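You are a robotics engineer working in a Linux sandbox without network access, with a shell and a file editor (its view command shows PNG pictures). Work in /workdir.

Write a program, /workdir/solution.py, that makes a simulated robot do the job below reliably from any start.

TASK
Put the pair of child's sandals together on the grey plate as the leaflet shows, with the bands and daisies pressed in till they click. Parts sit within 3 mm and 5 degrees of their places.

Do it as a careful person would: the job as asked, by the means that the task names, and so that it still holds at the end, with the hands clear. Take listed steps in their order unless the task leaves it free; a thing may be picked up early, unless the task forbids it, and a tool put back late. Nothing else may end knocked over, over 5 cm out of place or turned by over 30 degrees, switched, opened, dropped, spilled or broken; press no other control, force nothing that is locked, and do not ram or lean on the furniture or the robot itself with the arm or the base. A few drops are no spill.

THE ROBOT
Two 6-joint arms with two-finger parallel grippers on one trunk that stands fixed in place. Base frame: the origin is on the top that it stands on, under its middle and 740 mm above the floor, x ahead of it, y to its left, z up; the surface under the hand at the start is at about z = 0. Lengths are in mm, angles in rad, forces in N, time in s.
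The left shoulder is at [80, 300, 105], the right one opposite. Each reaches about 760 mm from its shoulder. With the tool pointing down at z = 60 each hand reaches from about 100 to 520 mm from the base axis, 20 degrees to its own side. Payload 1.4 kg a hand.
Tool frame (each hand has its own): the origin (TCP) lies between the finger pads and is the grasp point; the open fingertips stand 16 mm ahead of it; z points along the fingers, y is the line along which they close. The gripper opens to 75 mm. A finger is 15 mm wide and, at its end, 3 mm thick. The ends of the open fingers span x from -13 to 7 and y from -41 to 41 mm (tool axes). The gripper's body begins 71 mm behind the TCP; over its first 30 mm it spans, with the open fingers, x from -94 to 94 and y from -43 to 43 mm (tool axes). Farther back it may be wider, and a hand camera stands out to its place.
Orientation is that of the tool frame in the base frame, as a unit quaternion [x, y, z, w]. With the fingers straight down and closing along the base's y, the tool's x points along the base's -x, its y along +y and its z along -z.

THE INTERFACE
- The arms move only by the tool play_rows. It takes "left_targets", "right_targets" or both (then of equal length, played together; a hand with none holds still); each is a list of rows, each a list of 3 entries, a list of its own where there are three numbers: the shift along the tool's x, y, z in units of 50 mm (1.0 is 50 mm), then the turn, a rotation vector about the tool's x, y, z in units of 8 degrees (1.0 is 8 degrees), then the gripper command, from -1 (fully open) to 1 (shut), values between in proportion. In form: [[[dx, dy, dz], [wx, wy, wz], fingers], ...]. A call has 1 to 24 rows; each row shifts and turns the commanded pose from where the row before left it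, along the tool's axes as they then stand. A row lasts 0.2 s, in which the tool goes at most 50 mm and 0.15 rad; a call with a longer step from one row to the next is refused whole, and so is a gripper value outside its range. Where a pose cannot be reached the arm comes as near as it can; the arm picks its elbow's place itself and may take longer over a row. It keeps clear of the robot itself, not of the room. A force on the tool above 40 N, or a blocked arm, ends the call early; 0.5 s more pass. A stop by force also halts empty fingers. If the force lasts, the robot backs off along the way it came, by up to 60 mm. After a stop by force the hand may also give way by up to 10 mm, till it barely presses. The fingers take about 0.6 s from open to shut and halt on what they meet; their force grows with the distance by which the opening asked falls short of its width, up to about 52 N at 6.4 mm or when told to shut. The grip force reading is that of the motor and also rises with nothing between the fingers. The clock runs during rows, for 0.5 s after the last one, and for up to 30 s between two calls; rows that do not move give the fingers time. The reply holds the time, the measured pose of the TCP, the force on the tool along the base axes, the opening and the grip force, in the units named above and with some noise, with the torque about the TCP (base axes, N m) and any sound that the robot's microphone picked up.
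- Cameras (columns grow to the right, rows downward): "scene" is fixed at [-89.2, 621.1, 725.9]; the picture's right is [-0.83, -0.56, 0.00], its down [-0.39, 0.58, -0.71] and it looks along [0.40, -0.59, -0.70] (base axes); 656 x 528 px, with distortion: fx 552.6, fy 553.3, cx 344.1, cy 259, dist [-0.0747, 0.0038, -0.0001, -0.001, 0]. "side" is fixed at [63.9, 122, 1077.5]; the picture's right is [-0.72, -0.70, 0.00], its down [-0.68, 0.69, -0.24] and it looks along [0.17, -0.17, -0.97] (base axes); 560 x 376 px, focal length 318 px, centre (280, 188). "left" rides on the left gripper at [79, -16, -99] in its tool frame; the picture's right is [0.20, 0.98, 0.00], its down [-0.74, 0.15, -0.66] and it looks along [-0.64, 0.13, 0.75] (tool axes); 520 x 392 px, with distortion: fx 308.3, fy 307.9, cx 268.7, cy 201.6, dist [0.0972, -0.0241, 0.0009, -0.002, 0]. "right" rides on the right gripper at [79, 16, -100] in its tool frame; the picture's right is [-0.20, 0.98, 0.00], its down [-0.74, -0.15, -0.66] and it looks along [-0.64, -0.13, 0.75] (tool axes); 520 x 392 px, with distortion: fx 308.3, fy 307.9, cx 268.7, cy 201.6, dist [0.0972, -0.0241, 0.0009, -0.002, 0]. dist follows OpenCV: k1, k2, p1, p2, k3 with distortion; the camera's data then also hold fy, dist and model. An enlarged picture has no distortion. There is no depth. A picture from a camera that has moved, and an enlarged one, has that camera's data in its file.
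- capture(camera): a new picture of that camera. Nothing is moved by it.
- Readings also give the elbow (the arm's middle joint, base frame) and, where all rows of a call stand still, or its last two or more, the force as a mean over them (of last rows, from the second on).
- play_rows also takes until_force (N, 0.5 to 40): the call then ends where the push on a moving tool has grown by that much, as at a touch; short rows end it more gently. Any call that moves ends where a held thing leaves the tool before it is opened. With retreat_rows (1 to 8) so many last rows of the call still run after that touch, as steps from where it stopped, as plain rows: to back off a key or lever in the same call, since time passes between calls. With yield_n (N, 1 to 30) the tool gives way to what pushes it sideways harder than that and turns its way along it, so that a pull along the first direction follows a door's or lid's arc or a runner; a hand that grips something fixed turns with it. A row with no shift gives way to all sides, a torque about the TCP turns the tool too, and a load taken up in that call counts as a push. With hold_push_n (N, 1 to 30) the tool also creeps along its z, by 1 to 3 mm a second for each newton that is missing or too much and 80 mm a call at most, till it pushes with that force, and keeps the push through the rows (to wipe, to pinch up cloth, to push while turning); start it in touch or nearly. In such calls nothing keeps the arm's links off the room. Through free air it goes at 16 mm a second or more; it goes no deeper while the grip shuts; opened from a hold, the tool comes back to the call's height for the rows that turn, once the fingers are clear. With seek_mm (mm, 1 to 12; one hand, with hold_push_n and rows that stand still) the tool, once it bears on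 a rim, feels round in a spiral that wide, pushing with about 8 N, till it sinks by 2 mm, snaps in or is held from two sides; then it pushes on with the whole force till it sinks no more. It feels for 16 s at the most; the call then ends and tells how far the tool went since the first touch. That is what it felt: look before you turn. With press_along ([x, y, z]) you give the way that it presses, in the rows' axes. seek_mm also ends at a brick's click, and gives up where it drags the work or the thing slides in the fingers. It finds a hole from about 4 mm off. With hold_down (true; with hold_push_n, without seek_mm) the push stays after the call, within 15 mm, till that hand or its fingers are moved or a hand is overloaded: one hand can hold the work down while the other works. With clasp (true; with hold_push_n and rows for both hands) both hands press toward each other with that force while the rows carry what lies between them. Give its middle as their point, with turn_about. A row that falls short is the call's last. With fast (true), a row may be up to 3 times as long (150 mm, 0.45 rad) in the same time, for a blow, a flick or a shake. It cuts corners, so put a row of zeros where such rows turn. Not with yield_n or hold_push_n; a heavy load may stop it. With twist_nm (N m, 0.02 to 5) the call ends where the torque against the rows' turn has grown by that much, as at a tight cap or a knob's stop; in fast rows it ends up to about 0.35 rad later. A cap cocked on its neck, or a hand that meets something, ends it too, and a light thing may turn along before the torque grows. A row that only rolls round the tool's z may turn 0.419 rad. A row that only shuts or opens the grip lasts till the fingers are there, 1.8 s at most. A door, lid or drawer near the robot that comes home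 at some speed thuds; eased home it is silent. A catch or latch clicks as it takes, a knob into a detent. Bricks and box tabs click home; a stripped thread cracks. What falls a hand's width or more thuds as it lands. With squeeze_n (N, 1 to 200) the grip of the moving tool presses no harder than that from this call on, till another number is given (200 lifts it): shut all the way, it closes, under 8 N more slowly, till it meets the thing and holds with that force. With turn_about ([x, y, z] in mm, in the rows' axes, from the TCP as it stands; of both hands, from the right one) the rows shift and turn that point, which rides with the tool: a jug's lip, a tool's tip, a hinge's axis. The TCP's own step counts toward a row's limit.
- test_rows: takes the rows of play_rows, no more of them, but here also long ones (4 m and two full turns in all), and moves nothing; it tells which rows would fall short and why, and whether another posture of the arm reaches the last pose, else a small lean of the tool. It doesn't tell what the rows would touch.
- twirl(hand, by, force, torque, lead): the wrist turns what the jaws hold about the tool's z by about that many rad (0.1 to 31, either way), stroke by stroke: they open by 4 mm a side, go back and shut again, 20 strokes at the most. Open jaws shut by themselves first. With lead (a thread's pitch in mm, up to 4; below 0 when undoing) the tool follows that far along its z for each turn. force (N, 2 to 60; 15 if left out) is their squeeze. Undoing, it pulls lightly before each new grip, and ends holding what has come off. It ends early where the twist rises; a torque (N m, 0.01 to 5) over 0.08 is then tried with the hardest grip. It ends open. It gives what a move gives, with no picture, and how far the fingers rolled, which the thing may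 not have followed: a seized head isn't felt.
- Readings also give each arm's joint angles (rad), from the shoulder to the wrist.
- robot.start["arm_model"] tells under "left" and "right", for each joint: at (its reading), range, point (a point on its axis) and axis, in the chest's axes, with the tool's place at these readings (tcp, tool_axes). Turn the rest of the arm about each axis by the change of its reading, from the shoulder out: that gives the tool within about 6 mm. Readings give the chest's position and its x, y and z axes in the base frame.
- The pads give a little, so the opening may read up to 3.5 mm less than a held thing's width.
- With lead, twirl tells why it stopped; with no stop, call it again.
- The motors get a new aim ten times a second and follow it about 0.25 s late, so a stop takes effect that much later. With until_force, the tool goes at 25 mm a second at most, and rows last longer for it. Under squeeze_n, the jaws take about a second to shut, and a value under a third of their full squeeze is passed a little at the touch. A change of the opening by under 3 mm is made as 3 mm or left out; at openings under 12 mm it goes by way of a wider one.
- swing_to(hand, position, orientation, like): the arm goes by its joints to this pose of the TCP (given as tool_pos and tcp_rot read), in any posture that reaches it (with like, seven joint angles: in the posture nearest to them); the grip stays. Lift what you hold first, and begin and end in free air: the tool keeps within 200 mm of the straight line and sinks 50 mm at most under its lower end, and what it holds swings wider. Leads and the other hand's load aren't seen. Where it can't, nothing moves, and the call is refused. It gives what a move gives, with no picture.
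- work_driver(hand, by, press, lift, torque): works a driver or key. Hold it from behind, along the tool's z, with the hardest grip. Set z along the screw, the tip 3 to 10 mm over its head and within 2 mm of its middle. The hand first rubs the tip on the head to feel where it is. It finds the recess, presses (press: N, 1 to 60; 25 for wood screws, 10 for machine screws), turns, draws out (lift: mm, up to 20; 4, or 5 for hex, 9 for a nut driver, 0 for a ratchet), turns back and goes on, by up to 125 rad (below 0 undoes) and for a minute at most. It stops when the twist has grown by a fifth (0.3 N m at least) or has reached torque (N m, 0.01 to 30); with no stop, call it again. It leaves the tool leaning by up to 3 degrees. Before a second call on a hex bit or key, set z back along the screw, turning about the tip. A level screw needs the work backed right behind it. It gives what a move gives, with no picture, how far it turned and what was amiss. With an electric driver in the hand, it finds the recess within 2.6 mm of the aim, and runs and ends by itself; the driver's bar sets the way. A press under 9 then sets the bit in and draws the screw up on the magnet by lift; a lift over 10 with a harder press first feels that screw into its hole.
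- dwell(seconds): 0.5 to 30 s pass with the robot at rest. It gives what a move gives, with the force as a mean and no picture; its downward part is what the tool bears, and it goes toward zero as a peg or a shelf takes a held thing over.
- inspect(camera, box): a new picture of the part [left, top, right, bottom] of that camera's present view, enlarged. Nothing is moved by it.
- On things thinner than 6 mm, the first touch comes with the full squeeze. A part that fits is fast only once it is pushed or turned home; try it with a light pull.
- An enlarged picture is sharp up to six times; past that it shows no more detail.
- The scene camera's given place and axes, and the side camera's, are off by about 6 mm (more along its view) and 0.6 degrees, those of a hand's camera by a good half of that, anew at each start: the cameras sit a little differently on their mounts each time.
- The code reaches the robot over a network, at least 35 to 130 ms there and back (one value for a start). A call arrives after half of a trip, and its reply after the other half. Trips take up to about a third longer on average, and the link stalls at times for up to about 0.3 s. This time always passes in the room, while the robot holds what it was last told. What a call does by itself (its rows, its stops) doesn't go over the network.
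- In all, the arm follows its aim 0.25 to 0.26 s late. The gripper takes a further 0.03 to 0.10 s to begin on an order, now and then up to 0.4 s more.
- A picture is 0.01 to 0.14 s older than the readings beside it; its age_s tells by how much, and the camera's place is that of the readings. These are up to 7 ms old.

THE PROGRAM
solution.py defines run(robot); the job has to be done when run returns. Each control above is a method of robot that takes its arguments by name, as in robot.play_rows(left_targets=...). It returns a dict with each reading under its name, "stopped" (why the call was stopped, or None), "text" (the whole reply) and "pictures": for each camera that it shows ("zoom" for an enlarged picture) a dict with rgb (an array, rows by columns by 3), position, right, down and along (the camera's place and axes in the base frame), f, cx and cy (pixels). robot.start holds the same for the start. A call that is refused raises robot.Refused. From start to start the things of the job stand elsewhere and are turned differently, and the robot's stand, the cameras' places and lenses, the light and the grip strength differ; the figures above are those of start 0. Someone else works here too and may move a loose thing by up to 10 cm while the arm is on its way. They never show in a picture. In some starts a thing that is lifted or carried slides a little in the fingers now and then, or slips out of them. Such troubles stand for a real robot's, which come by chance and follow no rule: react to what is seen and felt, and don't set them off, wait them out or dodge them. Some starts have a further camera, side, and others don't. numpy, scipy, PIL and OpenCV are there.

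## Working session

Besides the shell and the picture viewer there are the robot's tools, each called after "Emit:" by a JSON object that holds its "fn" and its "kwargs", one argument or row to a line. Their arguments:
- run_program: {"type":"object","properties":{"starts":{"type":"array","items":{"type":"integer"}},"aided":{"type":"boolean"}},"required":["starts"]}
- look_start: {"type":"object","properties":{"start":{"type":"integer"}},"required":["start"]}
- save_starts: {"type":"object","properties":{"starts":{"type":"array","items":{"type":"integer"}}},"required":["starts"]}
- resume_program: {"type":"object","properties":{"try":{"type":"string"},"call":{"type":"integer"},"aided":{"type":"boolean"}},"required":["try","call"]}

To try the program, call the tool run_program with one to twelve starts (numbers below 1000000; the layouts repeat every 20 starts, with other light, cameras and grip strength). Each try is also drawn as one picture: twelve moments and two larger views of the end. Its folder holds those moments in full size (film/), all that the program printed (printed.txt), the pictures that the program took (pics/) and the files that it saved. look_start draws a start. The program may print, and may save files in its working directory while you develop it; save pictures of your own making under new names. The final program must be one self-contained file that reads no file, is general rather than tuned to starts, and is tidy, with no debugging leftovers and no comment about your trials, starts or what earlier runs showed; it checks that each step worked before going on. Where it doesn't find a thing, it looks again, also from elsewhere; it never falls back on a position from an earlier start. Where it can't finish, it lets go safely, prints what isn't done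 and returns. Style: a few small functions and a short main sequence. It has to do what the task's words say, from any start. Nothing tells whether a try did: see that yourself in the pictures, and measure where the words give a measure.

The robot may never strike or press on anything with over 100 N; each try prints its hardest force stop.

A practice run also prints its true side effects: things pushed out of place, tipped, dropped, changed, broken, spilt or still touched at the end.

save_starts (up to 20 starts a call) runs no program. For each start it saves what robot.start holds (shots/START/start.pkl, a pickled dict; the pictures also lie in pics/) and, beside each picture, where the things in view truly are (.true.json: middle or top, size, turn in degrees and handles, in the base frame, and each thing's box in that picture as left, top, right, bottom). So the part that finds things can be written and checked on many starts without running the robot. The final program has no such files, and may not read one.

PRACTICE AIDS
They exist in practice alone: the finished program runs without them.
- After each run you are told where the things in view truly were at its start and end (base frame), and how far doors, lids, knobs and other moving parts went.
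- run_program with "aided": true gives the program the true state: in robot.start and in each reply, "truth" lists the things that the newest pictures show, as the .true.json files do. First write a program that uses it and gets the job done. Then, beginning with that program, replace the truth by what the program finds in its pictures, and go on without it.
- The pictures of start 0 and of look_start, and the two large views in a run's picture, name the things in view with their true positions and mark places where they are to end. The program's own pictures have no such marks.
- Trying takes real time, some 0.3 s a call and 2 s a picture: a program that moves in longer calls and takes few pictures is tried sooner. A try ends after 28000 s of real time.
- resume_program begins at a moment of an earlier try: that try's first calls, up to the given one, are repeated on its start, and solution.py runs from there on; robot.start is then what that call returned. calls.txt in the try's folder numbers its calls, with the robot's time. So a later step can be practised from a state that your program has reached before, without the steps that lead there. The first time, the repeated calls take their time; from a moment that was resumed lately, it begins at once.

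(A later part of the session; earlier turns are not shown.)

```bash
cd /workdir; ls src dev; wc -l src/*.py dev/*.py; cat src/h_room.py
```

```text
dev:
D8.pkl
ba.pkl
band7.pkl
cal6.py
cfg.json
devrun.py
e1.py
e2.py
e3.py
e4.py
e5.py
e6.py
expbase.py
fake.py
kin.py
kin0.py
lib.py
obs.pkl
off.py
outline.pkl
sfit.py
soles.pkl
t1.py
t2.py
t3.py
t4.py
t5.py
t6.py
t7.py
t8.py
t9.py
tail.py
u1.py
u10.py
u11.py
u12.py
u2.py
u3.py
u4.py
u5.py
u6.py
u7.py
u8.py
u9.py
v1.py
v2.py
v3.py
v4.py
v5.py
v6.py
v7.py
v8.py
w1.py
w2.py
w3.py

src:
a_kin.py
b_shapes.py
c_vision.py
d_find.py
e_robot.py
f_scene.py
g_survey.py
h_room.py
i_plan.py
j_hands.py
k_job.py
   125 src/a_kin.py
   218 src/b_shapes.py
   379 src/c_vision.py
   189 src/d_find.py
   112 src/e_robot.py
    74 src/f_scene.py
    80 src/g_survey.py
   130 src/h_room.py
   165 src/i_plan.py
   144 src/j_hands.py
   194 src/k_job.py
     6 dev/cal6.py
    43 dev/devrun.py
    10 dev/e1.py
     5 dev/e2.py
    19 dev/e3.py
    14 dev/e4.py
    11 dev/e5.py
    16 dev/e6.py
    57 dev/expbase.py
    60 dev/fake.py
    83 dev/kin.py
    19 dev/kin0.py
    26 dev/lib.py
    21 dev/off.py
    38 dev/sfit.py
    11 dev/t1.py
     7 dev/t2.py
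    56 dev/t3.py
    36 dev/t4.py
    11 dev/t5.py
    15 dev/t6.py
    25 dev/t7.py
     9 dev/t8.py
    21 dev/t9.py
    45 dev/tail.py
    14 dev/u1.py
    25 dev/u10.py
    46 dev/u11.py
    13 dev/u12.py
    36 dev/u2.py
    10 dev/u3.py
    43 dev/u4.py
    47 dev/u5.py
    37 dev/u6.py
    21 dev/u7.py
    25 dev/u8.py
    36 dev/u9.py
     4 dev/v1.py
    41 dev/v2.py
    21 dev/v3.py
    25 dev/v4.py
    11 dev/v5.py
    13 dev/v6.py
    32 dev/v7.py
    24 dev/v8.py
    13 dev/w1.py
    20 dev/w2.py
    19 dev/w3.py
  3050 total


# ---------------------------------------------------------------- keeping clear

FINE, COARSE = 1, 5
SWEEP = (560, 560, 480, 330, 260, 170)


@functools.cache
def gripper_skin(side, opening):
    """Points on a gripper: close together on the fingertips, wide apart on the rest."""
    def skin(pieces, spacing):
        faces = [piece[corners] for piece in pieces for corners in ConvexHull(piece).simplices]
        return thin_out(np.vstack([fill(face, spacing) for face in faces]), spacing)

    pieces = gripper_pieces(side, opening)
    tips, rest = skin([pieces[0], pieces[3]], 2.5), skin(pieces[1:3] + pieces[4:], 8)
    return np.vstack([tips, rest[rest[:, 2] > -14]]), rest[rest[:, 2] <= -14]


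def gripper_balls(side, T, opening):
    return list(zip([apply(T, points) for points in gripper_skin(side, int(opening + .9))], (FINE, COARSE)))


def arm_balls(arm, angles, opening, load=None):
    """An arm and what it holds as groups of balls: their centres and their radius."""
    tool = arm.base() @ links(arm.side, angles)[-1]
    carried = [(apply(tool @ load.pose.T, some(load.shape.cloud, 400)), COARSE)] if load else []
    return gripper_balls(arm.side, tool, opening) + [(arm.limbs(angles), LIMB)] + carried


def folded(side, angles):
    """Whether the hand's camera comes too near its own forearm."""
    frames = links(side, angles)
    return length(apply(frames[2], LIMBS[1][1]) - apply(frames[-1], [(88, -16 * SIDE[side], -110)])).min(-1) < 75


class Balls:
    """Groups of balls that stand still."""

    def __init__(self, groups):
        self.trees = [(cKDTree(centres), radius) for centres, radius in groups]

    def hits(self, points, radius):
        hit = np.zeros(points.shape[:-1], bool)
        for tree, own in self.trees:
            reach = radius + own + 2
            near = ((points > tree.mins - reach) & (points < tree.maxes + reach)).all(-1)
            hit[near] |= tree.query(points[near], distance_upper_bound=reach)[0] < reach
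        return hit


class Relief:
    """How high things stand over the table, for each square mm."""
    CORNER, SIZE = np.array([-250, -850]), np.array([1100, 1700])

    def __init__(self, bodies):
        clouds = [apply(body.where(), body.shape.cloud) for body in bodies if not body.holder]
        wall = along(np.array([165, -900, 700]), np.array([165, 900, 700]), 1)
        clouds += [apply(body.pose.T, wall) for body in bodies if body.kind == 'leaflet']
        clouds += [at_height(circle(55, 200) + (x, y), top) for x, y, top in ((0, 0, 900), (60, 300, 140), (60, -300, 140))]
        points, heights = np.vstack(clouds), np.zeros(self.SIZE, np.float32)
        np.maximum.at(heights, self.cells(points), points[:, 2])
        self.widened = {0: cv2.morphologyEx(heights, cv2.MORPH_CLOSE, np.ones((6, 6), np.uint8)[1:, 1:])}

    def cells(self, points):
        return tuple(np.clip(points[..., k] - self.CORNER[k], 0, self.SIZE[k] - 1).astype(int) for k in (0, 1))

    def under(self, points, radius):
        if radius not in self.widened:
            self.widened[radius] = cv2.dilate(self.widened[0], np.ones((2 * radius + 1,) * 2, np.uint8))
        return self.widened[radius][self.cells(points)]

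    def hits(self, points, radius):
        return points[..., 2] < self.under(points, radius) + radius - FINE


def clear_of(obstacles, groups, extra=0):
    """For each of many postures, whether its balls touch none of the obstacles."""
    clear = np.ones(len(groups[0][0]), bool)
    for obstacle, (centres, radius) in itertools.product(obstacles, groups):
        clear[clear] = ~obstacle.hits(centres[clear], radius + extra).any(-1)
    return clear


def free_way(arm, start, end, obstacles, opening, load):
    """Joint angles that lead from start to end with room to spare, or None."""
    def raised(angles, by):
        return angles + by * np.array([0, -1, .5, 0, 0, 0])

    def passable(corners):
        steps = np.vstack([np.linspace(a, b, int(length((b - a) * SWEEP) / 12) + 2) for a, b in zip(corners, corners[1:])])
        gone, left = length((steps - start) * SWEEP), length((steps - end) * SWEEP)
        roomy = np.minimum(gone, left) > 50
        return not folded(arm.side, steps[roomy]).any() and all(
            clear_of(obstacles, arm_balls(arm, part, opening, load), extra).all()
            for part, extra in ((steps[~roomy & (gone > 15)], 0), (steps[roomy][::4], 9), (steps[roomy], 9)) if len(part))

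    rises = [[raised(start, a), raised(end, b)] for a, b in itertools.product((0, .2, .45), repeat=2)]
    middles = [REST] + list(raised((start + end) / 2, .3) + np.random.default_rng(0).normal(0, .4, (40, 6)))
    for detour in rises + [[raised(start, by), middle, raised(end, by)] for middle in middles for by in (.1, .35)]:
        detour = [angles for angles in detour if min(length(angles - start), length(angles - end)) > 0]
        if all(arm.slack(angles) > .03 for angles in detour) and passable([start, *detour, end]):
            return [*detour, end]
    return None


def vantage(arm, now, points, obstacles, screens, distances, other_eyes=()):
    """Free joint angles, the best first, from which a hand's camera sees the points past the screens, unlike other eyes."""
    random, n, middle = np.random.default_rng(0), 4000, points.mean(0)
    distance, tilt = random.uniform(*distances, n), np.arccos(random.uniform(.3, 1, n))
    cameras = (shift(*middle) @ turn('z', random.uniform(0, 2 * np.pi, n)) @ turn('y', np.pi - tilt)
               @ turn('z', random.uniform(0, 2 * np.pi, n)) @ shift(z=-distance) @ turn('x', random.uniform(-.35, 0, n)))
    angles = arm.angles(cameras @ inv(arm.mount.T))
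    keep = np.flatnonzero((arm.slack(angles) > .08) & ~folded(arm.side, angles))[:350]
    cameras, angles, eyes = cameras[keep], angles[keep], cameras[keep, :3, 3]
    u, v, depth = np.moveaxis(apply(inv(cameras), points), -1, 0)
    seen = (abs(u) < .75 * depth) & (v > -.58 * depth) & (v < .25 * depth) & ((v < -.12 * depth) | (abs(u) < .2 * depth))
    lines = points[:, None] + unit(eyes[:, None] - points)[:, :, None] * np.arange(12, 170, 6.)[:, None]
    for screen in screens:
        seen &= ~screen.hits(lines, 0).any(-1)
    limbs = arm.limbs(angles)[:, None] - eyes[:, None, None]
    rays = unit(points - eyes[:, None])[:, :, None]
    seen &= ((length(np.cross(limbs, rays)) > LIMB) | ((limbs * rays).sum(-1) < 0)).all(-1)
    grazing = ramp(unit(eyes - middle)[:, 2], .7, .3)
    alike = sum(ramp(unit(eyes - middle) @ unit(eye - middle), .4, 1) for eye in other_eyes)
    cost = 3 * (1 - seen.mean(1)) + 1.5 * alike + grazing + length(eyes - middle) / 300 + .05 * length(angles - now)
    for i in np.argsort(cost):
        if seen[i].mean() > .3 and clear_of(obstacles, arm_balls(arm, angles[i:i + 1], 75), 22)[0]:
            yield angles[i]
```

```bash
cd /workdir; cat src/j_hands.py src/k_job.py
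```

```text
# ---------------------------------------------------------------- moves and looks that mind the whole table

PARKED = np.array([-.5, -.3, 1.9, 1.4, 1.57, 0])
STEADY, LYING, HELD = spread((3, 3, .8), (.3, .3, 1.5)), spread(4, 4), spread(2.5, 3)
AROUND = np.vstack([np.eye(3), -np.eye(3)])
SLIPS = [nudge(slip) for slip in np.vstack([np.eye(6), -np.eye(6), 2 * np.eye(6)[4], -2 * np.eye(6)[4]]) * spread(7, 14)]


class Hands:
    """The two hands, with what they hold and what they have to keep clear of."""

    def __init__(self, rig, scene):
        self.rig, self.scene = rig, scene

    def load(self, side):
        return next((body for body in self.scene.others() if body.holder == side), None)

    def pose_of(self, body):
        return body.origin(self.rig.postures)

    def eye(self, side):
        return (self.rig.tool(side) @ self.rig.arms[side].mount.T)[:3, 3]

    def arm_at(self, side, T, load=None):
        return Balls(arm_balls(self.rig.arms[side], self.rig.arms[side].angles(T), self.rig.opening(side), load))

    def obstacles(self, side):
        away = other(side)
        return [Relief(self.scene.others()), self.arm_at(away, self.rig.tool(away), self.load(away))]

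    def go(self, side, T, step=15):
        stopped = self.rig.go(side, T, step)
        if stopped:
            raise Trouble(stopped)

    def try_travel(self, side, angles, obstacles):
        """Moves an arm to joint angles if there is a free way; tells whether there was one."""
        posture = self.rig.postures[side]
        way = free_way(posture.arm, posture.angles(), angles, obstacles, posture.opening, self.load(side))
        stopped = way and self.rig.swing(side, way)
        dbg_way(side, way)  #D
        if stopped:
            raise Trouble(stopped)
        return bool(way)

    def travel(self, side, angles):
        if length(angles - self.rig.postures[side].angles()) > .06 and not self.try_travel(side, angles, self.obstacles(side)):
            self.go(side, shift(z=25) @ self.rig.tool(side))
            if not self.try_travel(side, angles, self.obstacles(side)):
                raise Trouble('there is no free way')

    def bring(self, side, T):
        self.travel(side, self.rig.arms[side].angles(T))

    def observe(self, side, points, distances, other_eyes, screens=(), avoided=()):
        """Brings a hand's camera to where it sees the points; tells whether there is such a place."""
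        posture, obstacles = self.rig.postures[side], self.obstacles(side)
        if posture.opening < 70:
            self.rig.set_fingers(side, 75)
        places = vantage(posture.arm, posture.angles(), points, [*obstacles, *screens, *avoided],
                         [obstacles[0], *screens], distances, other_eyes)
        return any(self.try_travel(side, angles, obstacles) for angles in itertools.islice(places, 4))

    def pictures(self, sides, body, margin):
        points = apply(self.pose_of(body), some(body.shape.cloud, 100))
        self.rig.stay(sides[0])
        return [self.rig.look(side, (points[:, None] + margin * AROUND).reshape(-1, 3)) for side in sides]

    def refine(self, views, body, beneath, sure):
        """Fits a body and the work beneath it to pictures; returns the share and the number of its edges that agree."""
        unknowns = [one.pose for one in [body, *beneath[:1]]]
        for pose, certainty in zip(unknowns, (sure, STEADY)):
            pose.set(pose.T, certainty)
        before = [one.origin(views[0].postures) for one in [body, *beneath]]  #D
        sightings = track(self.scene.watch(views, [body, *beneath]), unknowns + plays(views), (6, 4, 2.5, 1.5, 1))
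        dbg_refine(views, [body, *beneath], before, sightings)  #D
        return support(sightings, body)

    def look_at(self, body, sides, beneath=(), sure=HELD):
        """Corrects a body's pose from new pictures, also where it has slid a little."""
        views, expected = self.pictures(sides, body, 25 if beneath else 12), body.pose.T
        share, count = self.refine(views, body, beneath, sure)
        if share < .7:
            pivot = inv(expected) @ shift(z=10) if body.holder else shift(*body.shape.centre)
            *agreement, T = self.scene.best_fit(body, views, expected @ pivot @ SLIPS @ inv(pivot))
            if np.prod(agreement) > 1.25 * share * count:
                body.pose.T = T
                share, count = self.refine(views, body, beneath, sure)
        if share < .45 or count < 20:
            body.pose.T = expected
            raise Trouble('it is not where it should be')

    def let_go(self, side, opening):
        """Opens the fingers and draws them back."""
        body = self.load(side)
        if body:
            body.pose, body.holder, body.local = Pose(self.pose_of(body), HELD), None, np.eye(4)
        self.rig.set_fingers(side, opening)
        self.rig.go(side, self.rig.tool(side) @ shift(z=-STAND_OFF))

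    def take(self, side, body, grasps, i, cameras):
        """Comes to a grasp in stages, with a look before each, and shuts the fingers."""
        rig, width = self.rig, grasps.widths[i]
        self.look_at(body, cameras, sure=LYING)
        rig.go(side, self.pose_of(body) @ grasps.poses[i] @ shift(z=-16), 6, until_force=12)
        self.look_at(body, cameras)
        rig.go(side, self.pose_of(body) @ grasps.poses[i], 5, until_force=12)
        dbg('closed in', werr(rig.tool(side), self.pose_of(body) @ grasps.poses[i]), rig.reply['stopped'])  #D
        rig.set_fingers(side, 0, squeeze_n=12 if body.kind in SOLES else 30)
        rig.stay(side)
        dbg('grip', side, 'width', rig.opening(side), 'for', width, 'force', rig.reply[side + '_grip_force'])  #D
        if not self.feels(side, width):
            self.let_go(side, grasps.openings[i])
            raise Trouble('the fingers missed it')
        body.holder, body.grasp, body.pose = side, i, Pose(inv(grasps.poses[i]), HELD)
        if body.kind == 'tread':
            squash = np.clip(rig.opening(side) / (width + 1), .85, 1)
            body.local = grasps.poses[i] @ np.diag([1, squash, 1, 1]) @ body.pose.T

    def feels(self, side, width):
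        return max(width - 12, .4 * width) < self.rig.opening(side) < width + 8

    def park(self, *sides):
        for side in sides:
            self.travel(side, PARKED)

    def search(self, body):
        """Looks for a body around where it was, and then all over the table."""
        place, views, eyes = np.r_[body.pose.T[:2, 3], 20], [], []
        unknown = Balls([(place + at_height(circle(60, 8), 0), 60)])
        for side in sorted(SIDE, key=lambda side: -SIDE[side] * place[1]):
            self.park(other(side))
            for _ in range(3):
                if self.observe(side, place + at_height(circle(100), 20), (250, 350), eyes, avoided=[unknown]):
                    self.rig.stay(side)
                    views.append(self.rig.look(side))
                    eyes.append(self.eye(side))
            if views and self.scene.find(body, views):
                return
        self.park(*SIDE)
        if not self.scene.find(body, look_round(self.rig)):
            raise Trouble('it is nowhere to be seen')


# ---------------------------------------------------------------- the steps of the job

BASES = {'tread': 'plate', 'cork': 'tread', 'footbed': 'cork', 'daisy': 'toe', **dict.fromkeys(BANDS, 'footbed')}


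class Part:
    """One part on its way into its place."""

    def __init__(self, hands, kind, side):
        self.hands, self.rig, self.scene = hands, hands.rig, hands.scene
        self.body, self.plate = self.scene.bodies[kind, side], self.scene.bodies['plate', None]
        self.base = self.scene.bodies.get((BASES[kind], side), self.plate)
        self.clicked, self.shunned, self.plan, self.turned = False, [], None, np.eye(4)

    def goal(self):
        kind, side = self.body.kind, self.body.side
        across = peg_places(kind, side).mean(0) if kind in BANDS else (0, SIDE[side] * SOLE_OFFSET * (kind == 'tread'))
        return self.base.where() @ shift(*across, {**THICKNESS, 'toe': SOCKET_TOP, 'plate': 0}[self.base.kind])

    def beneath(self):
        """The bodies of the work by which the part's place is seen."""
        if self.body.kind in SOLES:
            return [self.plate] + [self.base] * (self.base is not self.plate)
        return [one for one in self.scene.others(self.body)
                if one.pose is self.plate.pose and one.side == self.body.side and one.kind not in SOLES[:2]]

    def miss(self):
        """How far the part is beside its place at the most, and how far above it."""
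        corners = self.body.shape.corners
        off = apply(inv(self.goal() @ self.turned) @ self.hands.pose_of(self.body), corners) - corners
        return length(off[:, :2]).max(), off[:, 2].mean()

    def is_home(self):
        beside, above = self.miss()
        return self.clicked or (self.body.kind in SOLES and beside < (2.6 if self.base is self.plate else 4) and abs(above) < 2)

    def hinders(self, part):
        """How much of another part, or of its place, lies under this one."""
        points = apply(np.array([part.body.pose.T, part.goal()]), part.body.shape.cloud)
        return Relief([self.body]).hits(points, FINE).mean()

    def pick(self):
        hands, body, grasps = self.hands, self.body, self.plan.grasps
        side, i = self.plan.pick(self.shunned)
        dbg('pick', body.kind, body.side, side, grasps.places[i], grasps.widths[i], 'tilt', np.degrees(np.arccos(-(body.pose.T @ grasps.poses[i])[2, 2])).round(), 'at', mmdeg(body.pose.T).round())  #D
        self.shunned.append((side, i))
        hands.park(other(side))
        self.rig.set_fingers(side, grasps.openings[i])
        hands.bring(side, body.pose.T @ grasps.poses[i] @ shift(z=-STAND_OFF))
        hands.take(side, body, grasps, i, [side])
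        hands.go(side, shift(z=30) @ self.rig.tool(side), 8)
        hands.look_at(body, [side], sure=spread(4, 8))

    def hand_over(self, j, meeting):
        hands, body, grasps = self.hands, self.body, self.plan.grasps
        giver, taker, opening = body.holder, other(body.holder), grasps.openings[body.grasp]
        dbg('hand over', grasps.places[j], grasps.widths[j], mmdeg(meeting).round())  #D
        hands.park(taker)
        hands.bring(giver, meeting @ inv(body.pose.T))
        self.rig.set_fingers(taker, grasps.openings[j])
        hands.bring(taker, hands.pose_of(body) @ grasps.poses[j] @ shift(z=-STAND_OFF))
        hands.take(taker, body, grasps, j, [giver, taker])
        hands.let_go(giver, opening)
        hands.look_at(body, [giver, taker], sure=spread(4, 8))

    def put_down(self):
        hands, body, side = self.hands, self.body, self.body.holder
        lying = np.eye(4) if body.kind in SOLES else frame(hands.pose_of(body)[:3, :3])
        tool = self.plan.resting_place(side, inv(body.pose.T), body.grasp, lying) @ inv(body.pose.T)
        dbg('put down', mmdeg(tool @ body.pose.T).round())  #D
        hands.park(other(side))
        hands.bring(side, shift(z=35) @ tool)
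        self.rig.go(side, shift(z=-5) @ tool, 3, until_force=8)
        hands.let_go(side, self.plan.grasps.openings[body.grasp])

    def tool_at(self, height):
        return self.goal() @ self.turned @ shift(z=height) @ inv(self.body.pose.T)

    def hover(self):
        """Brings the part over its place and the other hand's camera beside it; returns the cameras that see it."""
        hands, body, side, entry = self.hands, self.body, self.body.holder, ENTRY[self.body.kind]
        hands.park(other(side))
        hands.bring(side, self.tool_at(entry + 24))
        points = apply(self.goal() @ self.turned @ shift(z=entry), some(body.shape.cloud, 60))
        low, *later = [hands.arm_at(side, T) for T in (self.tool_at(entry), self.tool_at(0), self.tool_at(0) @ shift(z=-STAND_OFF))]
        distances = np.array([100, 170]) + 1.2 * body.shape.radius
        return [side] + [other(side)] * hands.observe(other(side), points, distances, [hands.eye(side)], [low], later)

    def lower(self, cameras):
        """Lines the part up in stages and lowers it till it touches; tells whether it went in."""
        hands, body, side, entry = self.hands, self.body, self.body.holder, ENTRY[self.body.kind]
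        for stage, height in enumerate((11, 4, 3.5, 3, 3)):
            hands.look_at(body, cameras, self.beneath())
            dbg_miss(self)  #D
            if stage > 1 and self.miss()[0] < 1.2:
                break
            hands.go(side, self.tool_at(entry + height), 5)
        clicks = self.rig.clicks
        self.rig.go(side, self.tool_at(-8), 2.5, until_force=11)
        dbg('in', self.rig.reply['stopped'] and self.rig.reply['stopped'][:17], self.rig.reply.get('heard'))  #D
        dbg_miss(self)  #D
        self.clicked = body.kind not in SOLES and self.rig.clicks > clicks
        if not self.clicked:
            hands.look_at(body, cameras, self.beneath())
        dbg_miss(self)  #D
        return self.clicked or self.miss()[1] < 3

    def press(self):
        """Pushes the part down, each time harder, till it clicks."""
        for force in (20, 27, 32):
            clicks = self.rig.clicks
            if not self.clicked:
                self.rig.go(self.body.holder, self.tool_at(-26), 1.5, until_force=force)
                self.clicked = self.rig.clicks > clicks
                dbg('press', force, self.rig.reply['stopped'] and self.rig.reply['stopped'][:17], self.rig.reply.get('heard'))  #D
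        return self.clicked

    def set_in(self):
        hands, body, side = self.hands, self.body, self.body.holder
        cameras = self.hover()
        for leeway in (1.5, 1.5, 2, 2.6):
            if self.lower(cameras) and (self.press() if body.kind not in SOLES else body.kind != 'tread' or self.miss()[0] < leeway):
                hands.let_go(side, self.plan.grasps.openings[body.grasp] - 5)
                hands.look_at(body, cameras, self.beneath())
                dbg_miss(self)  #D
                return
            hands.go(side, shift(z=ENTRY[body.kind] + 16 - self.miss()[1]) @ self.rig.tool(side), 5)
        self.put_down()

    def advance(self):
        """Takes the next step that the part's state calls for."""
        body = self.body
        self.plan = Planner(self.rig, body, self.goal(), Relief(self.scene.others(body)))
        if not body.holder:
            return self.pick()
        hold = body.holder, inv(body.pose.T), body.grasp
        k = self.plan.nearest_goal(*hold)
        if k is not None:
            self.turned = inv(self.plan.goals[0]) @ self.plan.goals[k]
            return self.set_in()
        step = body.kind not in SOLES and self.plan.handover(*hold)
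        return self.hand_over(*step) if step else self.put_down()

    def regain(self):
        """Finds out where the part is after a step has failed."""
        hands, body, side = self.hands, self.body, self.body.holder
        if side and hands.feels(side, self.plan.grasps.widths[body.grasp]):
            return self.find_in_hand()
        if side:
            hands.let_go(side, 40)
            body.pose.T[2, 3] = UNSEEN
        hands.search(body)

    def find_in_hand(self):
        hands, body, side = self.hands, self.body, self.body.holder
        hands.park(other(side))
        hands.go(side, shift(z=np.clip(140 - self.rig.tool(side)[2, 3], 0, 40)) @ self.rig.tool(side))
        place = apply(self.rig.tool(side), (0, 0, 15))
        seen = hands.observe(other(side), place + 25 * AROUND, (150, 250), [hands.eye(side)], [hands.arm_at(side, self.rig.tool(side))])
        cameras = [side] + [other(side)] * seen
        try:
            hands.look_at(body, cameras, sure=spread(6, 12))
        except Trouble:
            self.put_down()
            hands.search(body)

    def assemble(self):
        """Works on the part till it is home; returns the last trouble if that is not reached."""
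        trouble = None
        for _ in range(24):
            try:
                if trouble:
                    self.regain()
                    trouble = None
                elif self.body.holder or not self.is_home():
                    self.advance()
                if self.clicked or not (self.body.holder or trouble) and self.is_home():
                    return self.join()
            except (Trouble, self.rig.robot.Refused) as error:
                trouble = error
                dbg('TROUBLE', error, self.rig.reply.get('heard'))  #D
                if self.clicked:
                    return self.join()
        return trouble or 'it would not go in'

    def join(self):
        """From now on the part moves with the plate."""
        goal = self.goal() @ self.turned
        off = six(inv(goal) @ self.hands.pose_of(self.body))
        off *= (1, 1, 0, 0, 0, 1) if self.body.kind in SOLES else 1
        self.body.local = inv(self.plate.pose.T) @ goal @ nudge(np.clip(off, -spread(2.5, 3), spread(2.5, 3))) @ inv(self.turned)
        self.body.pose, self.body.holder = self.plate.pose, None
```

```bash
cd /workdir; cat src/a_kin.py src/b_shapes.py
```

```text
"""Puts the pair of child's sandals together on the plate, in the order of the leaflet."""
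import functools
import itertools

import cv2
import numpy as np
from scipy.ndimage import gaussian_filter1d
from scipy.spatial import ConvexHull, cKDTree
from scipy.spatial.transform import Rotation

# ---------------------------------------------------------------- poses (4 x 4 matrices, mm and rad)

SIDE = {'left': 1, 'right': -1}
DEGREE = np.pi / 180


def frame(rotation=np.eye(3), position=(0, 0, 0)):
    rotation, position = np.asarray(rotation), np.asarray(position)
    T = np.zeros(np.broadcast_shapes(rotation.shape[:-2], position.shape[:-1]) + (4, 4))
    T[..., :3, :3], T[..., :3, 3], T[..., 3, 3] = rotation, position, 1
    return T


def shift(x=0., y=0., z=0.):
    return frame(position=np.stack(np.broadcast_arrays(x, y, z), -1))


def turn(axis, angle):
    i, j = {'x': (1, 2), 'y': (2, 0), 'z': (0, 1)}[axis]
    T = np.zeros(np.shape(angle) + (4, 4)) + np.eye(4)
    T[..., i, i] = T[..., j, j] = np.cos(angle)
    T[..., j, i] = np.sin(angle)
    T[..., i, j] = -T[..., j, i]
    return T


def inv(T):
    R = np.swapaxes(T[..., :3, :3], -1, -2)
    return frame(R, -(R @ T[..., :3, 3:])[..., 0])


def nudge(v):
    return frame(Rotation.from_rotvec(np.array(v[3:], float)).as_matrix(), v[:3])


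def six(T):
    """The shift and the rotation vector of a pose."""
    return np.r_[T[:3, 3], Rotation.from_matrix(T[:3, :3]).as_rotvec()]


def apply(T, points):
    points = np.asarray(points, float)
    return points @ np.swapaxes(T[..., :3, :3], -1, -2) + (T[..., None, :3, 3] if T.ndim > 2 else T[:3, 3])


def length(v):
    return np.linalg.norm(v, axis=-1)


def unit(v):
    return v / (length(v)[..., None] + 1e-12)


def twists(T):
    """How shifts and turns along a frame's own axes move things in the base frame."""
    R = T[:3, :3]
    return np.block([[R, np.cross(T[:3, 3], R.T).T], [np.zeros((3, 3)), R]])


# ---------------------------------------------------------------- the arms' kinematics

LIMITS = np.array([[-2.583, 3.019], [-1.535, 2.059], [0.40, 3.054], [-1.535, 1.535], [0.035, 3.106], [-2.059, 2.059]])
UPPER_ARM, FOREARM, WRIST = 264.05, (245., 60.), 74.
FLANGE = shift(166.3, 0, -44) @ turn('y', np.pi / 2)
LIMB, LIMBS = 42, ((1, [(0, 0, 140), (0, 0, 200), (0, 0, 264)]), (2, [(x, 0, 60) for x in (50, 100, 150, 200, 245)]),
                   (3, [(40, 0, 30), (74, 0, 10), (74, 0, 55)]))
MASSES = ((1, (0, 0, 132), 1.), (2, (122, 0, 50), .8), (3, (50, 0, 0), .4), (4, (0, 0, 0), .35), (5, (70, 0, -10), .6))


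def links(side, q):
    """The frames of the six joints and of the tool."""
    s, q = SIDE[side], np.moveaxis(q, -1, 0)
    steps = [shift(60, 300 * s, 105) @ turn('z', -s * q[0]), shift(20) @ turn('y', q[1]),
             shift(z=UPPER_ARM) @ turn('y', q[2] - np.pi / 2), shift(FOREARM[0], 0, FOREARM[1]) @ turn('y', q[3]),
             shift(WRIST) @ turn('z', s * (q[4] - np.pi / 2)), turn('x', -s * q[5]), FLANGE]
    return list(itertools.accumulate(steps, np.matmul))


def inverse(side, T):
    """The joint angles for tool poses; not a number where a pose is too far away."""
    s, F = SIDE[side], T @ inv(FLANGE)
    x, y, z = np.moveaxis(F[..., :3, 3] - (60, 300 * s, 105), -1, 0)
    azimuth = np.arctan2(y, x)
    R = turn('z', -azimuth) @ F
    pitch, yaw = np.arctan2(-R[..., 2, 0], R[..., 0, 0]), np.arcsin(np.clip(R[..., 1, 0], -1, 1))
    pitch = np.where(pitch < -np.pi / 2, pitch + 2 * np.pi, pitch)
    roll = np.arctan2(-R[..., 1, 2], R[..., 1, 1])
    out, up, fore = np.hypot(x, y) - 20 - WRIST * np.cos(pitch), z + WRIST * np.sin(pitch), np.hypot(*FOREARM)
    c = (out ** 2 + up ** 2 - UPPER_ARM ** 2 - fore ** 2) / (2 * UPPER_ARM * fore)
    bend = np.arccos(np.where(abs(c) <= 1, c, np.nan))
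    shoulder = np.arctan2(out, up) - np.arctan2(fore * np.sin(bend), UPPER_ARM + fore * c)
    elbow = bend + np.arctan2(FOREARM[1], FOREARM[0])
    return np.stack([-s * azimuth, shoulder, elbow, pitch - shoulder - elbow + np.pi / 2,
                     s * yaw + np.pi / 2, -s * roll], -1)


def slack(q):
    """How far the nearest joint is from its end."""
    return np.nan_to_num(np.minimum(q - LIMITS[:, 0], LIMITS[:, 1] - q).min(-1), nan=-1.)


def joint_twists(side, q):
    s = SIDE[side]
    axes = zip(links(side, q), (2, 1, 1, 1, 2, 0), (-s, 1, 1, 1, s, -s))
    return np.array([sign * np.r_[np.cross(T[:3, 3], T[:3, i]), T[:3, i]] for T, i, sign in axes]).T


def weight_torques(side, q):
    frames, J = links(side, q), joint_twists(side, q)
    torques = np.zeros(6)
    for k, centre, mass in MASSES:
        rise = J[2] + np.cross(J[3:].T, apply(frames[k], centre))[:, 2]
        torques[:k + 1] -= 0.00981 * mass * rise[:k + 1]
    return torques


# ---------------------------------------------------------------- the shapes of the things (left sandal; x to the toe)

OUTLINE = np.array([
    (104.9, 6.8), (100.4, 15.3), (96, 19.9), (87.8, 26.2), (78.6, 31.4), (70.7, 34.9), (61.4, 37.3), (50.4, 39),
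    (35.6, 40.4), (27, 39.9), (14.1, 38.2), (4.1, 36.4), (-7.7, 33.3), (-15.8, 32.3), (-25.7, 32), (-43.7, 30.2),
    (-51.7, 29.5), (-65.6, 29.5), (-76.6, 29.9), (-82.5, 28.8), (-93.5, 25.2), (-98.8, 21.1), (-101.8, 17.8),
    (-104.8, 10.9), (-104.9, -7.9), (-102, -15.6), (-96.2, -21.6), (-89, -25.2), (-77.7, -27.9), (-67.6, -27.8),
    (-58.6, -27.4), (-27.7, -24.1), (-16.7, -23.7), (-8.8, -24.9), (9, -31.5), (23, -36.4), (33.9, -39.4),
    (42.1, -40.1), (54.2, -40.1), (62.2, -39.8), (70.3, -38.5), (77.4, -36.4), (88.4, -31.4), (95.2, -26.9),
    (101.2, -20.9), (104.9, -13.6)])
HOLES = np.array([(-71.1, 1.35), (52.55, -.8), (-6.1, 27.4), (-6.2, -19.1), (33.8, 33.9), (33.55, -32.8),
                  (68.6, 27.6), (76.3, -31.7)])
PINS = np.array([(-103, 23.6), (-103, -21.8), (93.5, 28.2), (97, -30.8)])
THICKNESS = {'tread': 7., 'cork': 14., 'footbed': 5.}
PLATE_TOP, SOLE_OFFSET, RAIL_TOP = 8., 49.1, 16.
ARCHES = {'instep': (2, 28.58, 19.4, 26.4), 'middle': (4, 34.04, 8.8, 22.), 'toe': (6, 29.85, 5.6, 16.1)}
COLOURS = {'instep': 'teal', 'middle': 'yellow', 'toe': 'pink', 'daisy': 'pale'}
BAND_WIDTH, BAND_WALL, PEG_LENGTH, SOCKET_TOP = 16., 3.15, 12., 29.5
PETAL, DAISY_THICKNESS, DAISY_PEG = (7.2, 5.2), 6., 6.
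FINGER = np.array([(16, 5, -4.5, 1.3, 1.3), (14.5, 6.6, -6.5, 2.1, 2.1), (-4.5, 7.6, -25, 4.95, 7.7),
                   (-30, 8.6, -53, 11.5, 17), (-46, 9.3, -98, 16, 24), (-66, 10, -99, 20, 25)])


def circle(radius, n=16):
    angles = np.arange(n) * 2 * np.pi / n
    return radius * np.c_[np.cos(angles), np.sin(angles)]


def rectangle(x0, x1, y0, y1):
    return np.array([(x1, y1), (x0, y1), (x0, y0), (x1, y0)], float)


def at_height(outline, z):
    return np.c_[outline, np.full(len(outline), z)]


def prism(outline, bottom, top):
    return np.array([at_height(outline, bottom), at_height(outline, top)])


def spindle(centre, profile):
    return np.array([at_height(circle(radius, 12) + centre, z) for radius, z in profile])


def along(start, end, spacing):
    n = int(np.ceil(length(end - start) / spacing))
    return start + (np.arange(n)[:, None] + .5) / n * (end - start)


def fill(polygon, spacing):
    """Points that cover a flat polygon and its border."""
    border = np.vstack([polygon] + [along(a, b, spacing) for a, b in zip(polygon, np.roll(polygon, -1, 0))])
    first = unit(polygon[1] - polygon[0])
    axes = np.array([first, unit(np.cross(first, np.cross(polygon, np.roll(polygon, -1, 0)).sum(0)))])
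    flat = ((polygon - polygon[0]) @ axes.T).astype(np.float32)
    grid = itertools.product(*[np.arange(a + spacing / 2, b, spacing) for a, b in zip(flat.min(0), flat.max(0))])
    inner = [p for p in grid if cv2.pointPolygonTest(flat, p, False) > 0]
    return np.vstack([border, polygon[0] + np.reshape(inner, (-1, 2)) @ axes])


def thin_out(points, spacing):
    return points[np.unique(np.round(points / spacing), axis=0, return_index=True)[1]]


def painted_rim(outline, z, spacing):
    """Edge points of a figure on a level face: place, direction, outward, two faces' normals, way to a twin edge."""
    points, up = at_height(outline, z), np.array([0, 0, 1.])
    sense = np.sign(cv2.contourArea(outline.astype(np.float32), oriented=True))
    return np.array([(p, unit(b - a), sense * np.cross(unit(b - a), up), up, up * 0, up * 0)
                     for a, b in zip(points, np.roll(points, -1, 0)) for p in along(a, b, spacing)])


def slab_rim(outline, thickness, spacing):
    """The upper and the lower edge of a slab, which can be mistaken for each other."""
    upper, lower = painted_rim(outline, thickness, spacing), painted_rim(outline, 0, spacing)
    upper[:, 5, 2], lower[:, 5, 2], lower[:, 3] = -thickness, thickness, lower[:, 2]
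    return np.vstack([upper, lower])


class Shape:
    """A solid made of stacks of rings, with the coloured rims and the holes that a camera can find on it."""

    def __init__(self, pieces, spacing, rims=(), holes=()):
        self.faces, self.spacing, self.rims, self.holes = [], spacing, list(rims), np.reshape(holes, (-1, 4))
        for rings in pieces:
            faces = [rings[0][::-1], rings[-1]]
            faces += [np.array([a[i - 1], a[i], b[i], b[i - 1]]) for a, b in zip(rings, rings[1:]) for i in range(len(a))]
            volume = sum(face[0] @ np.cross(face, np.roll(face, -1, 0)).sum(0) for face in faces)
            self.faces += [face if volume > 0 else face[::-1] for face in faces]
        self.normals = unit(np.array([np.cross(face, np.roll(face, -1, 0)).sum(0) for face in self.faces]))
        self.corners = np.vstack(self.faces)
        self.ends = np.cumsum([len(face) for face in self.faces])
        self.cloud = thin_out(np.vstack([fill(face, spacing) for face in self.faces]), spacing * .7)
        self.centre = self.cloud.mean(0)
        self.radius = length(self.corners - self.centre).max()

    def edges(self):
        seen, points = {}, []
        for face, normal in zip(self.faces, self.normals):
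            for a, b in zip(face, np.roll(face, -1, 0)):
                other = seen.get((tuple(b), tuple(a)))
                seen[tuple(a), tuple(b)] = normal
                if other is not None and other @ normal < .9999:
                    points += [(p, unit(b - a), unit(normal + other), normal, other, p * 0)
                               for p in along(a, b, self.spacing)]
        return np.array(points)


def sole_shape(kind, side):
    outline, holes, top = OUTLINE * (1, SIDE[side]), HOLES * (1, SIDE[side]), THICKNESS[kind]
    slab = prism(outline, 0, top)
    if kind == 'tread':
        posts = [spindle(hole, [(4, top), (4, 22), (2, 25)]) for hole in holes[:2]]
        return Shape([slab] + posts, 4, [('white', slab_rim(outline, top, 4))])
    radii = [4.15] * 2 + [2. if kind == 'cork' else 2.7] * 6
    rims = [('bright', slab_rim(outline, top, 4))] if kind == 'footbed' else []
    return Shape([slab], 4, rims, np.c_[at_height(holes, top), radii])


def peg_places(kind, side):
    """The two pegs of a band in the frame of the sole."""
    first = ARCHES[kind][0]
    return HOLES[first:first + 2] * (1, SIDE[side])


def arch(kind, side, n=25):
    """The middle line of a band's arch and the outward normals along it."""
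    _, across, middle, rise = ARCHES[kind]
    span = np.diff(peg_places(kind, side), axis=0)[0]
    angles = np.linspace(-1, 1, n) * np.arccos((2 - middle) / rise)
    y, z = across * np.sin(angles), middle + rise * np.cos(angles)
    normals = unit(np.c_[0 * y, np.sin(angles) / across, np.cos(angles) / rise])
    return np.c_[y * span[0] / span[1], y, z], normals


def band_shape(kind, side):
    line, normals = arch(kind, side)
    section = rectangle(-1, 1, -1, 1) * (BAND_WIDTH / 2, BAND_WALL / 2)
    pegs = peg_places(kind, side) - peg_places(kind, side).mean(0)
    pieces = [np.array([[p + (u, 0, 0) + v * normal for u, v in section] for p, normal in zip(line, normals)])]
    pieces += [prism(rectangle(-8, 8, -3.7, 3.7) + peg, 0, 2.5) for peg in pegs]
    if kind == 'toe':
        pieces.append(prism(rectangle(-5.9, 5.9, -5.9, 5.9), line[:, 2].max(), SOCKET_TOP))
    leather = Shape(pieces, 2)
    pieces += [spindle(peg, [(.6, -PEG_LENGTH), (2, 3.5 - PEG_LENGTH), (2, 0)]) for peg in pegs]
    shape = Shape(pieces, 2, [(COLOURS[kind], leather.edges())], [(0, 0, SOCKET_TOP, 2)] if kind == 'toe' else ())
    shape.coloured = leather
    return shape


def daisy_shape():
    angles = np.linspace(-1.28, 1.28, 8)[:-1]
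    petal = np.c_[PETAL[0] + PETAL[1] * np.cos(angles), PETAL[1] * np.sin(angles)]
    outline = np.vstack([petal @ turn('z', (k + .5) * np.pi / 3)[:2, :2].T for k in range(6)])
    flower = prism(outline, 0, DAISY_THICKNESS)
    eye = spindle((0, 0), [(4.5, DAISY_THICKNESS), (4, DAISY_THICKNESS + 1.5)])
    petals, rim = Shape([flower], 2), Shape([eye], 1.5).edges()
    rims = [('white', slab_rim(outline, DAISY_THICKNESS, 2)), ('pale', petals.edges()), ('eye', rim)]
    shape = Shape([flower, eye, spindle((0, 0), [(.8, -DAISY_PEG), (2, -3.5), (2, 0)])], 2, rims)
    shape.coloured = petals
    return shape


def plate_shape():
    slab = prism(rectangle(-117.2, 117.2, -99.1, 99.1), -PLATE_TOP, 0)
    prints = np.vstack([painted_rim((OUTLINE + (0, SOLE_OFFSET)) * (1, s), 0, 4) for s in (1, -1)])
    pins = [spindle((pin + (0, SOLE_OFFSET)) * (1, s), [(3.7, 0), (3.5, 4), (1, 8)]) for pin in PINS for s in (1, -1)]
    shape = Shape([slab] + pins, 4, [('dark', prints), ('grey', Shape([slab], 6).edges())])
    return shape


def board_shape(side):
    """A parts board with its rails and holders, in the frame of the cork platform that lies on it."""
    blocks = [(-108, 192, -154, 156, 8), (120, 133, -56, -43, 21)]
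    blocks += [(169, 188, y0, y1, 22) for y0, y1 in ((80, 138), (-30, 41), (-144, -66))]
    blocks += [(x, x + 9, y - half, y + half, RAIL_TOP) for y in (-100, 0, 100) for x, half in ((-74, 16), (41, 25))]
    return Shape([prism(rectangle(*block[:4]) * (1, SIDE[side]), -RAIL_TOP, block[4] - RAIL_TOP) for block in blocks], 4)


def leaflet_shape():
    sheet = apply(turn('y', -60 * DEGREE), prism(rectangle(0, 297, -210, 210), -2, 0))
    shape = Shape([sheet], 4)
    shape.rims = [('pale', shape.edges()[::3])]
    return shape


def finger_rings(sign, opening=0.):
    """A finger as sections across the tool's z."""
    return np.array([at_height(np.array([(front, thin), (back, thick), (back, 0), (front, 0)]) * (1, sign), z)
                     for z, front, back, thin, thick in FINGER]) + (0, sign * opening * .507, 0)


def finger_shape(sign):
    shape = Shape([finger_rings(sign)[:3]], 1)
    edges = shape.edges()
    shape.rims = [('dark', edges[edges[:, 0, 2] > -3])]
    return shape


def gripper_pieces(side, opening):
    """The corners of the convex pieces of a gripper: the fingers, their guide, the motor and the camera."""
    def box(*ranges):
        return np.array(list(itertools.product(*ranges)), float)

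    y = -16 * SIDE[side]
    fingers = [np.vstack(finger_rings(sign, opening)[part]) for sign in (1, -1) for part in ([0, 1, 2], [2, 3], [3, 4, 5])]
    return fingers + [box((-100, 11), (-43, 43), (-63, -92)), box((-100, -8), (-37, 37), (-92, -185)),
                      box((-10, 90), (y - 14, y + 14), (-112, -145)), box((68, 108), (y - 18, y + 18), (-90, -130))]


def make_shapes():
    shapes = {'plate': plate_shape(), 'leaflet': leaflet_shape(), 1: finger_shape(1), -1: finger_shape(-1)}
    for side in SIDE:
        shapes.update({(kind, side): sole_shape(kind, side) for kind in THICKNESS})
        shapes.update({(kind, side): band_shape(kind, side) for kind in ARCHES})
        shapes.update({('daisy', side): daisy_shape(), ('board', side): board_shape(side)})
    return shapes
```

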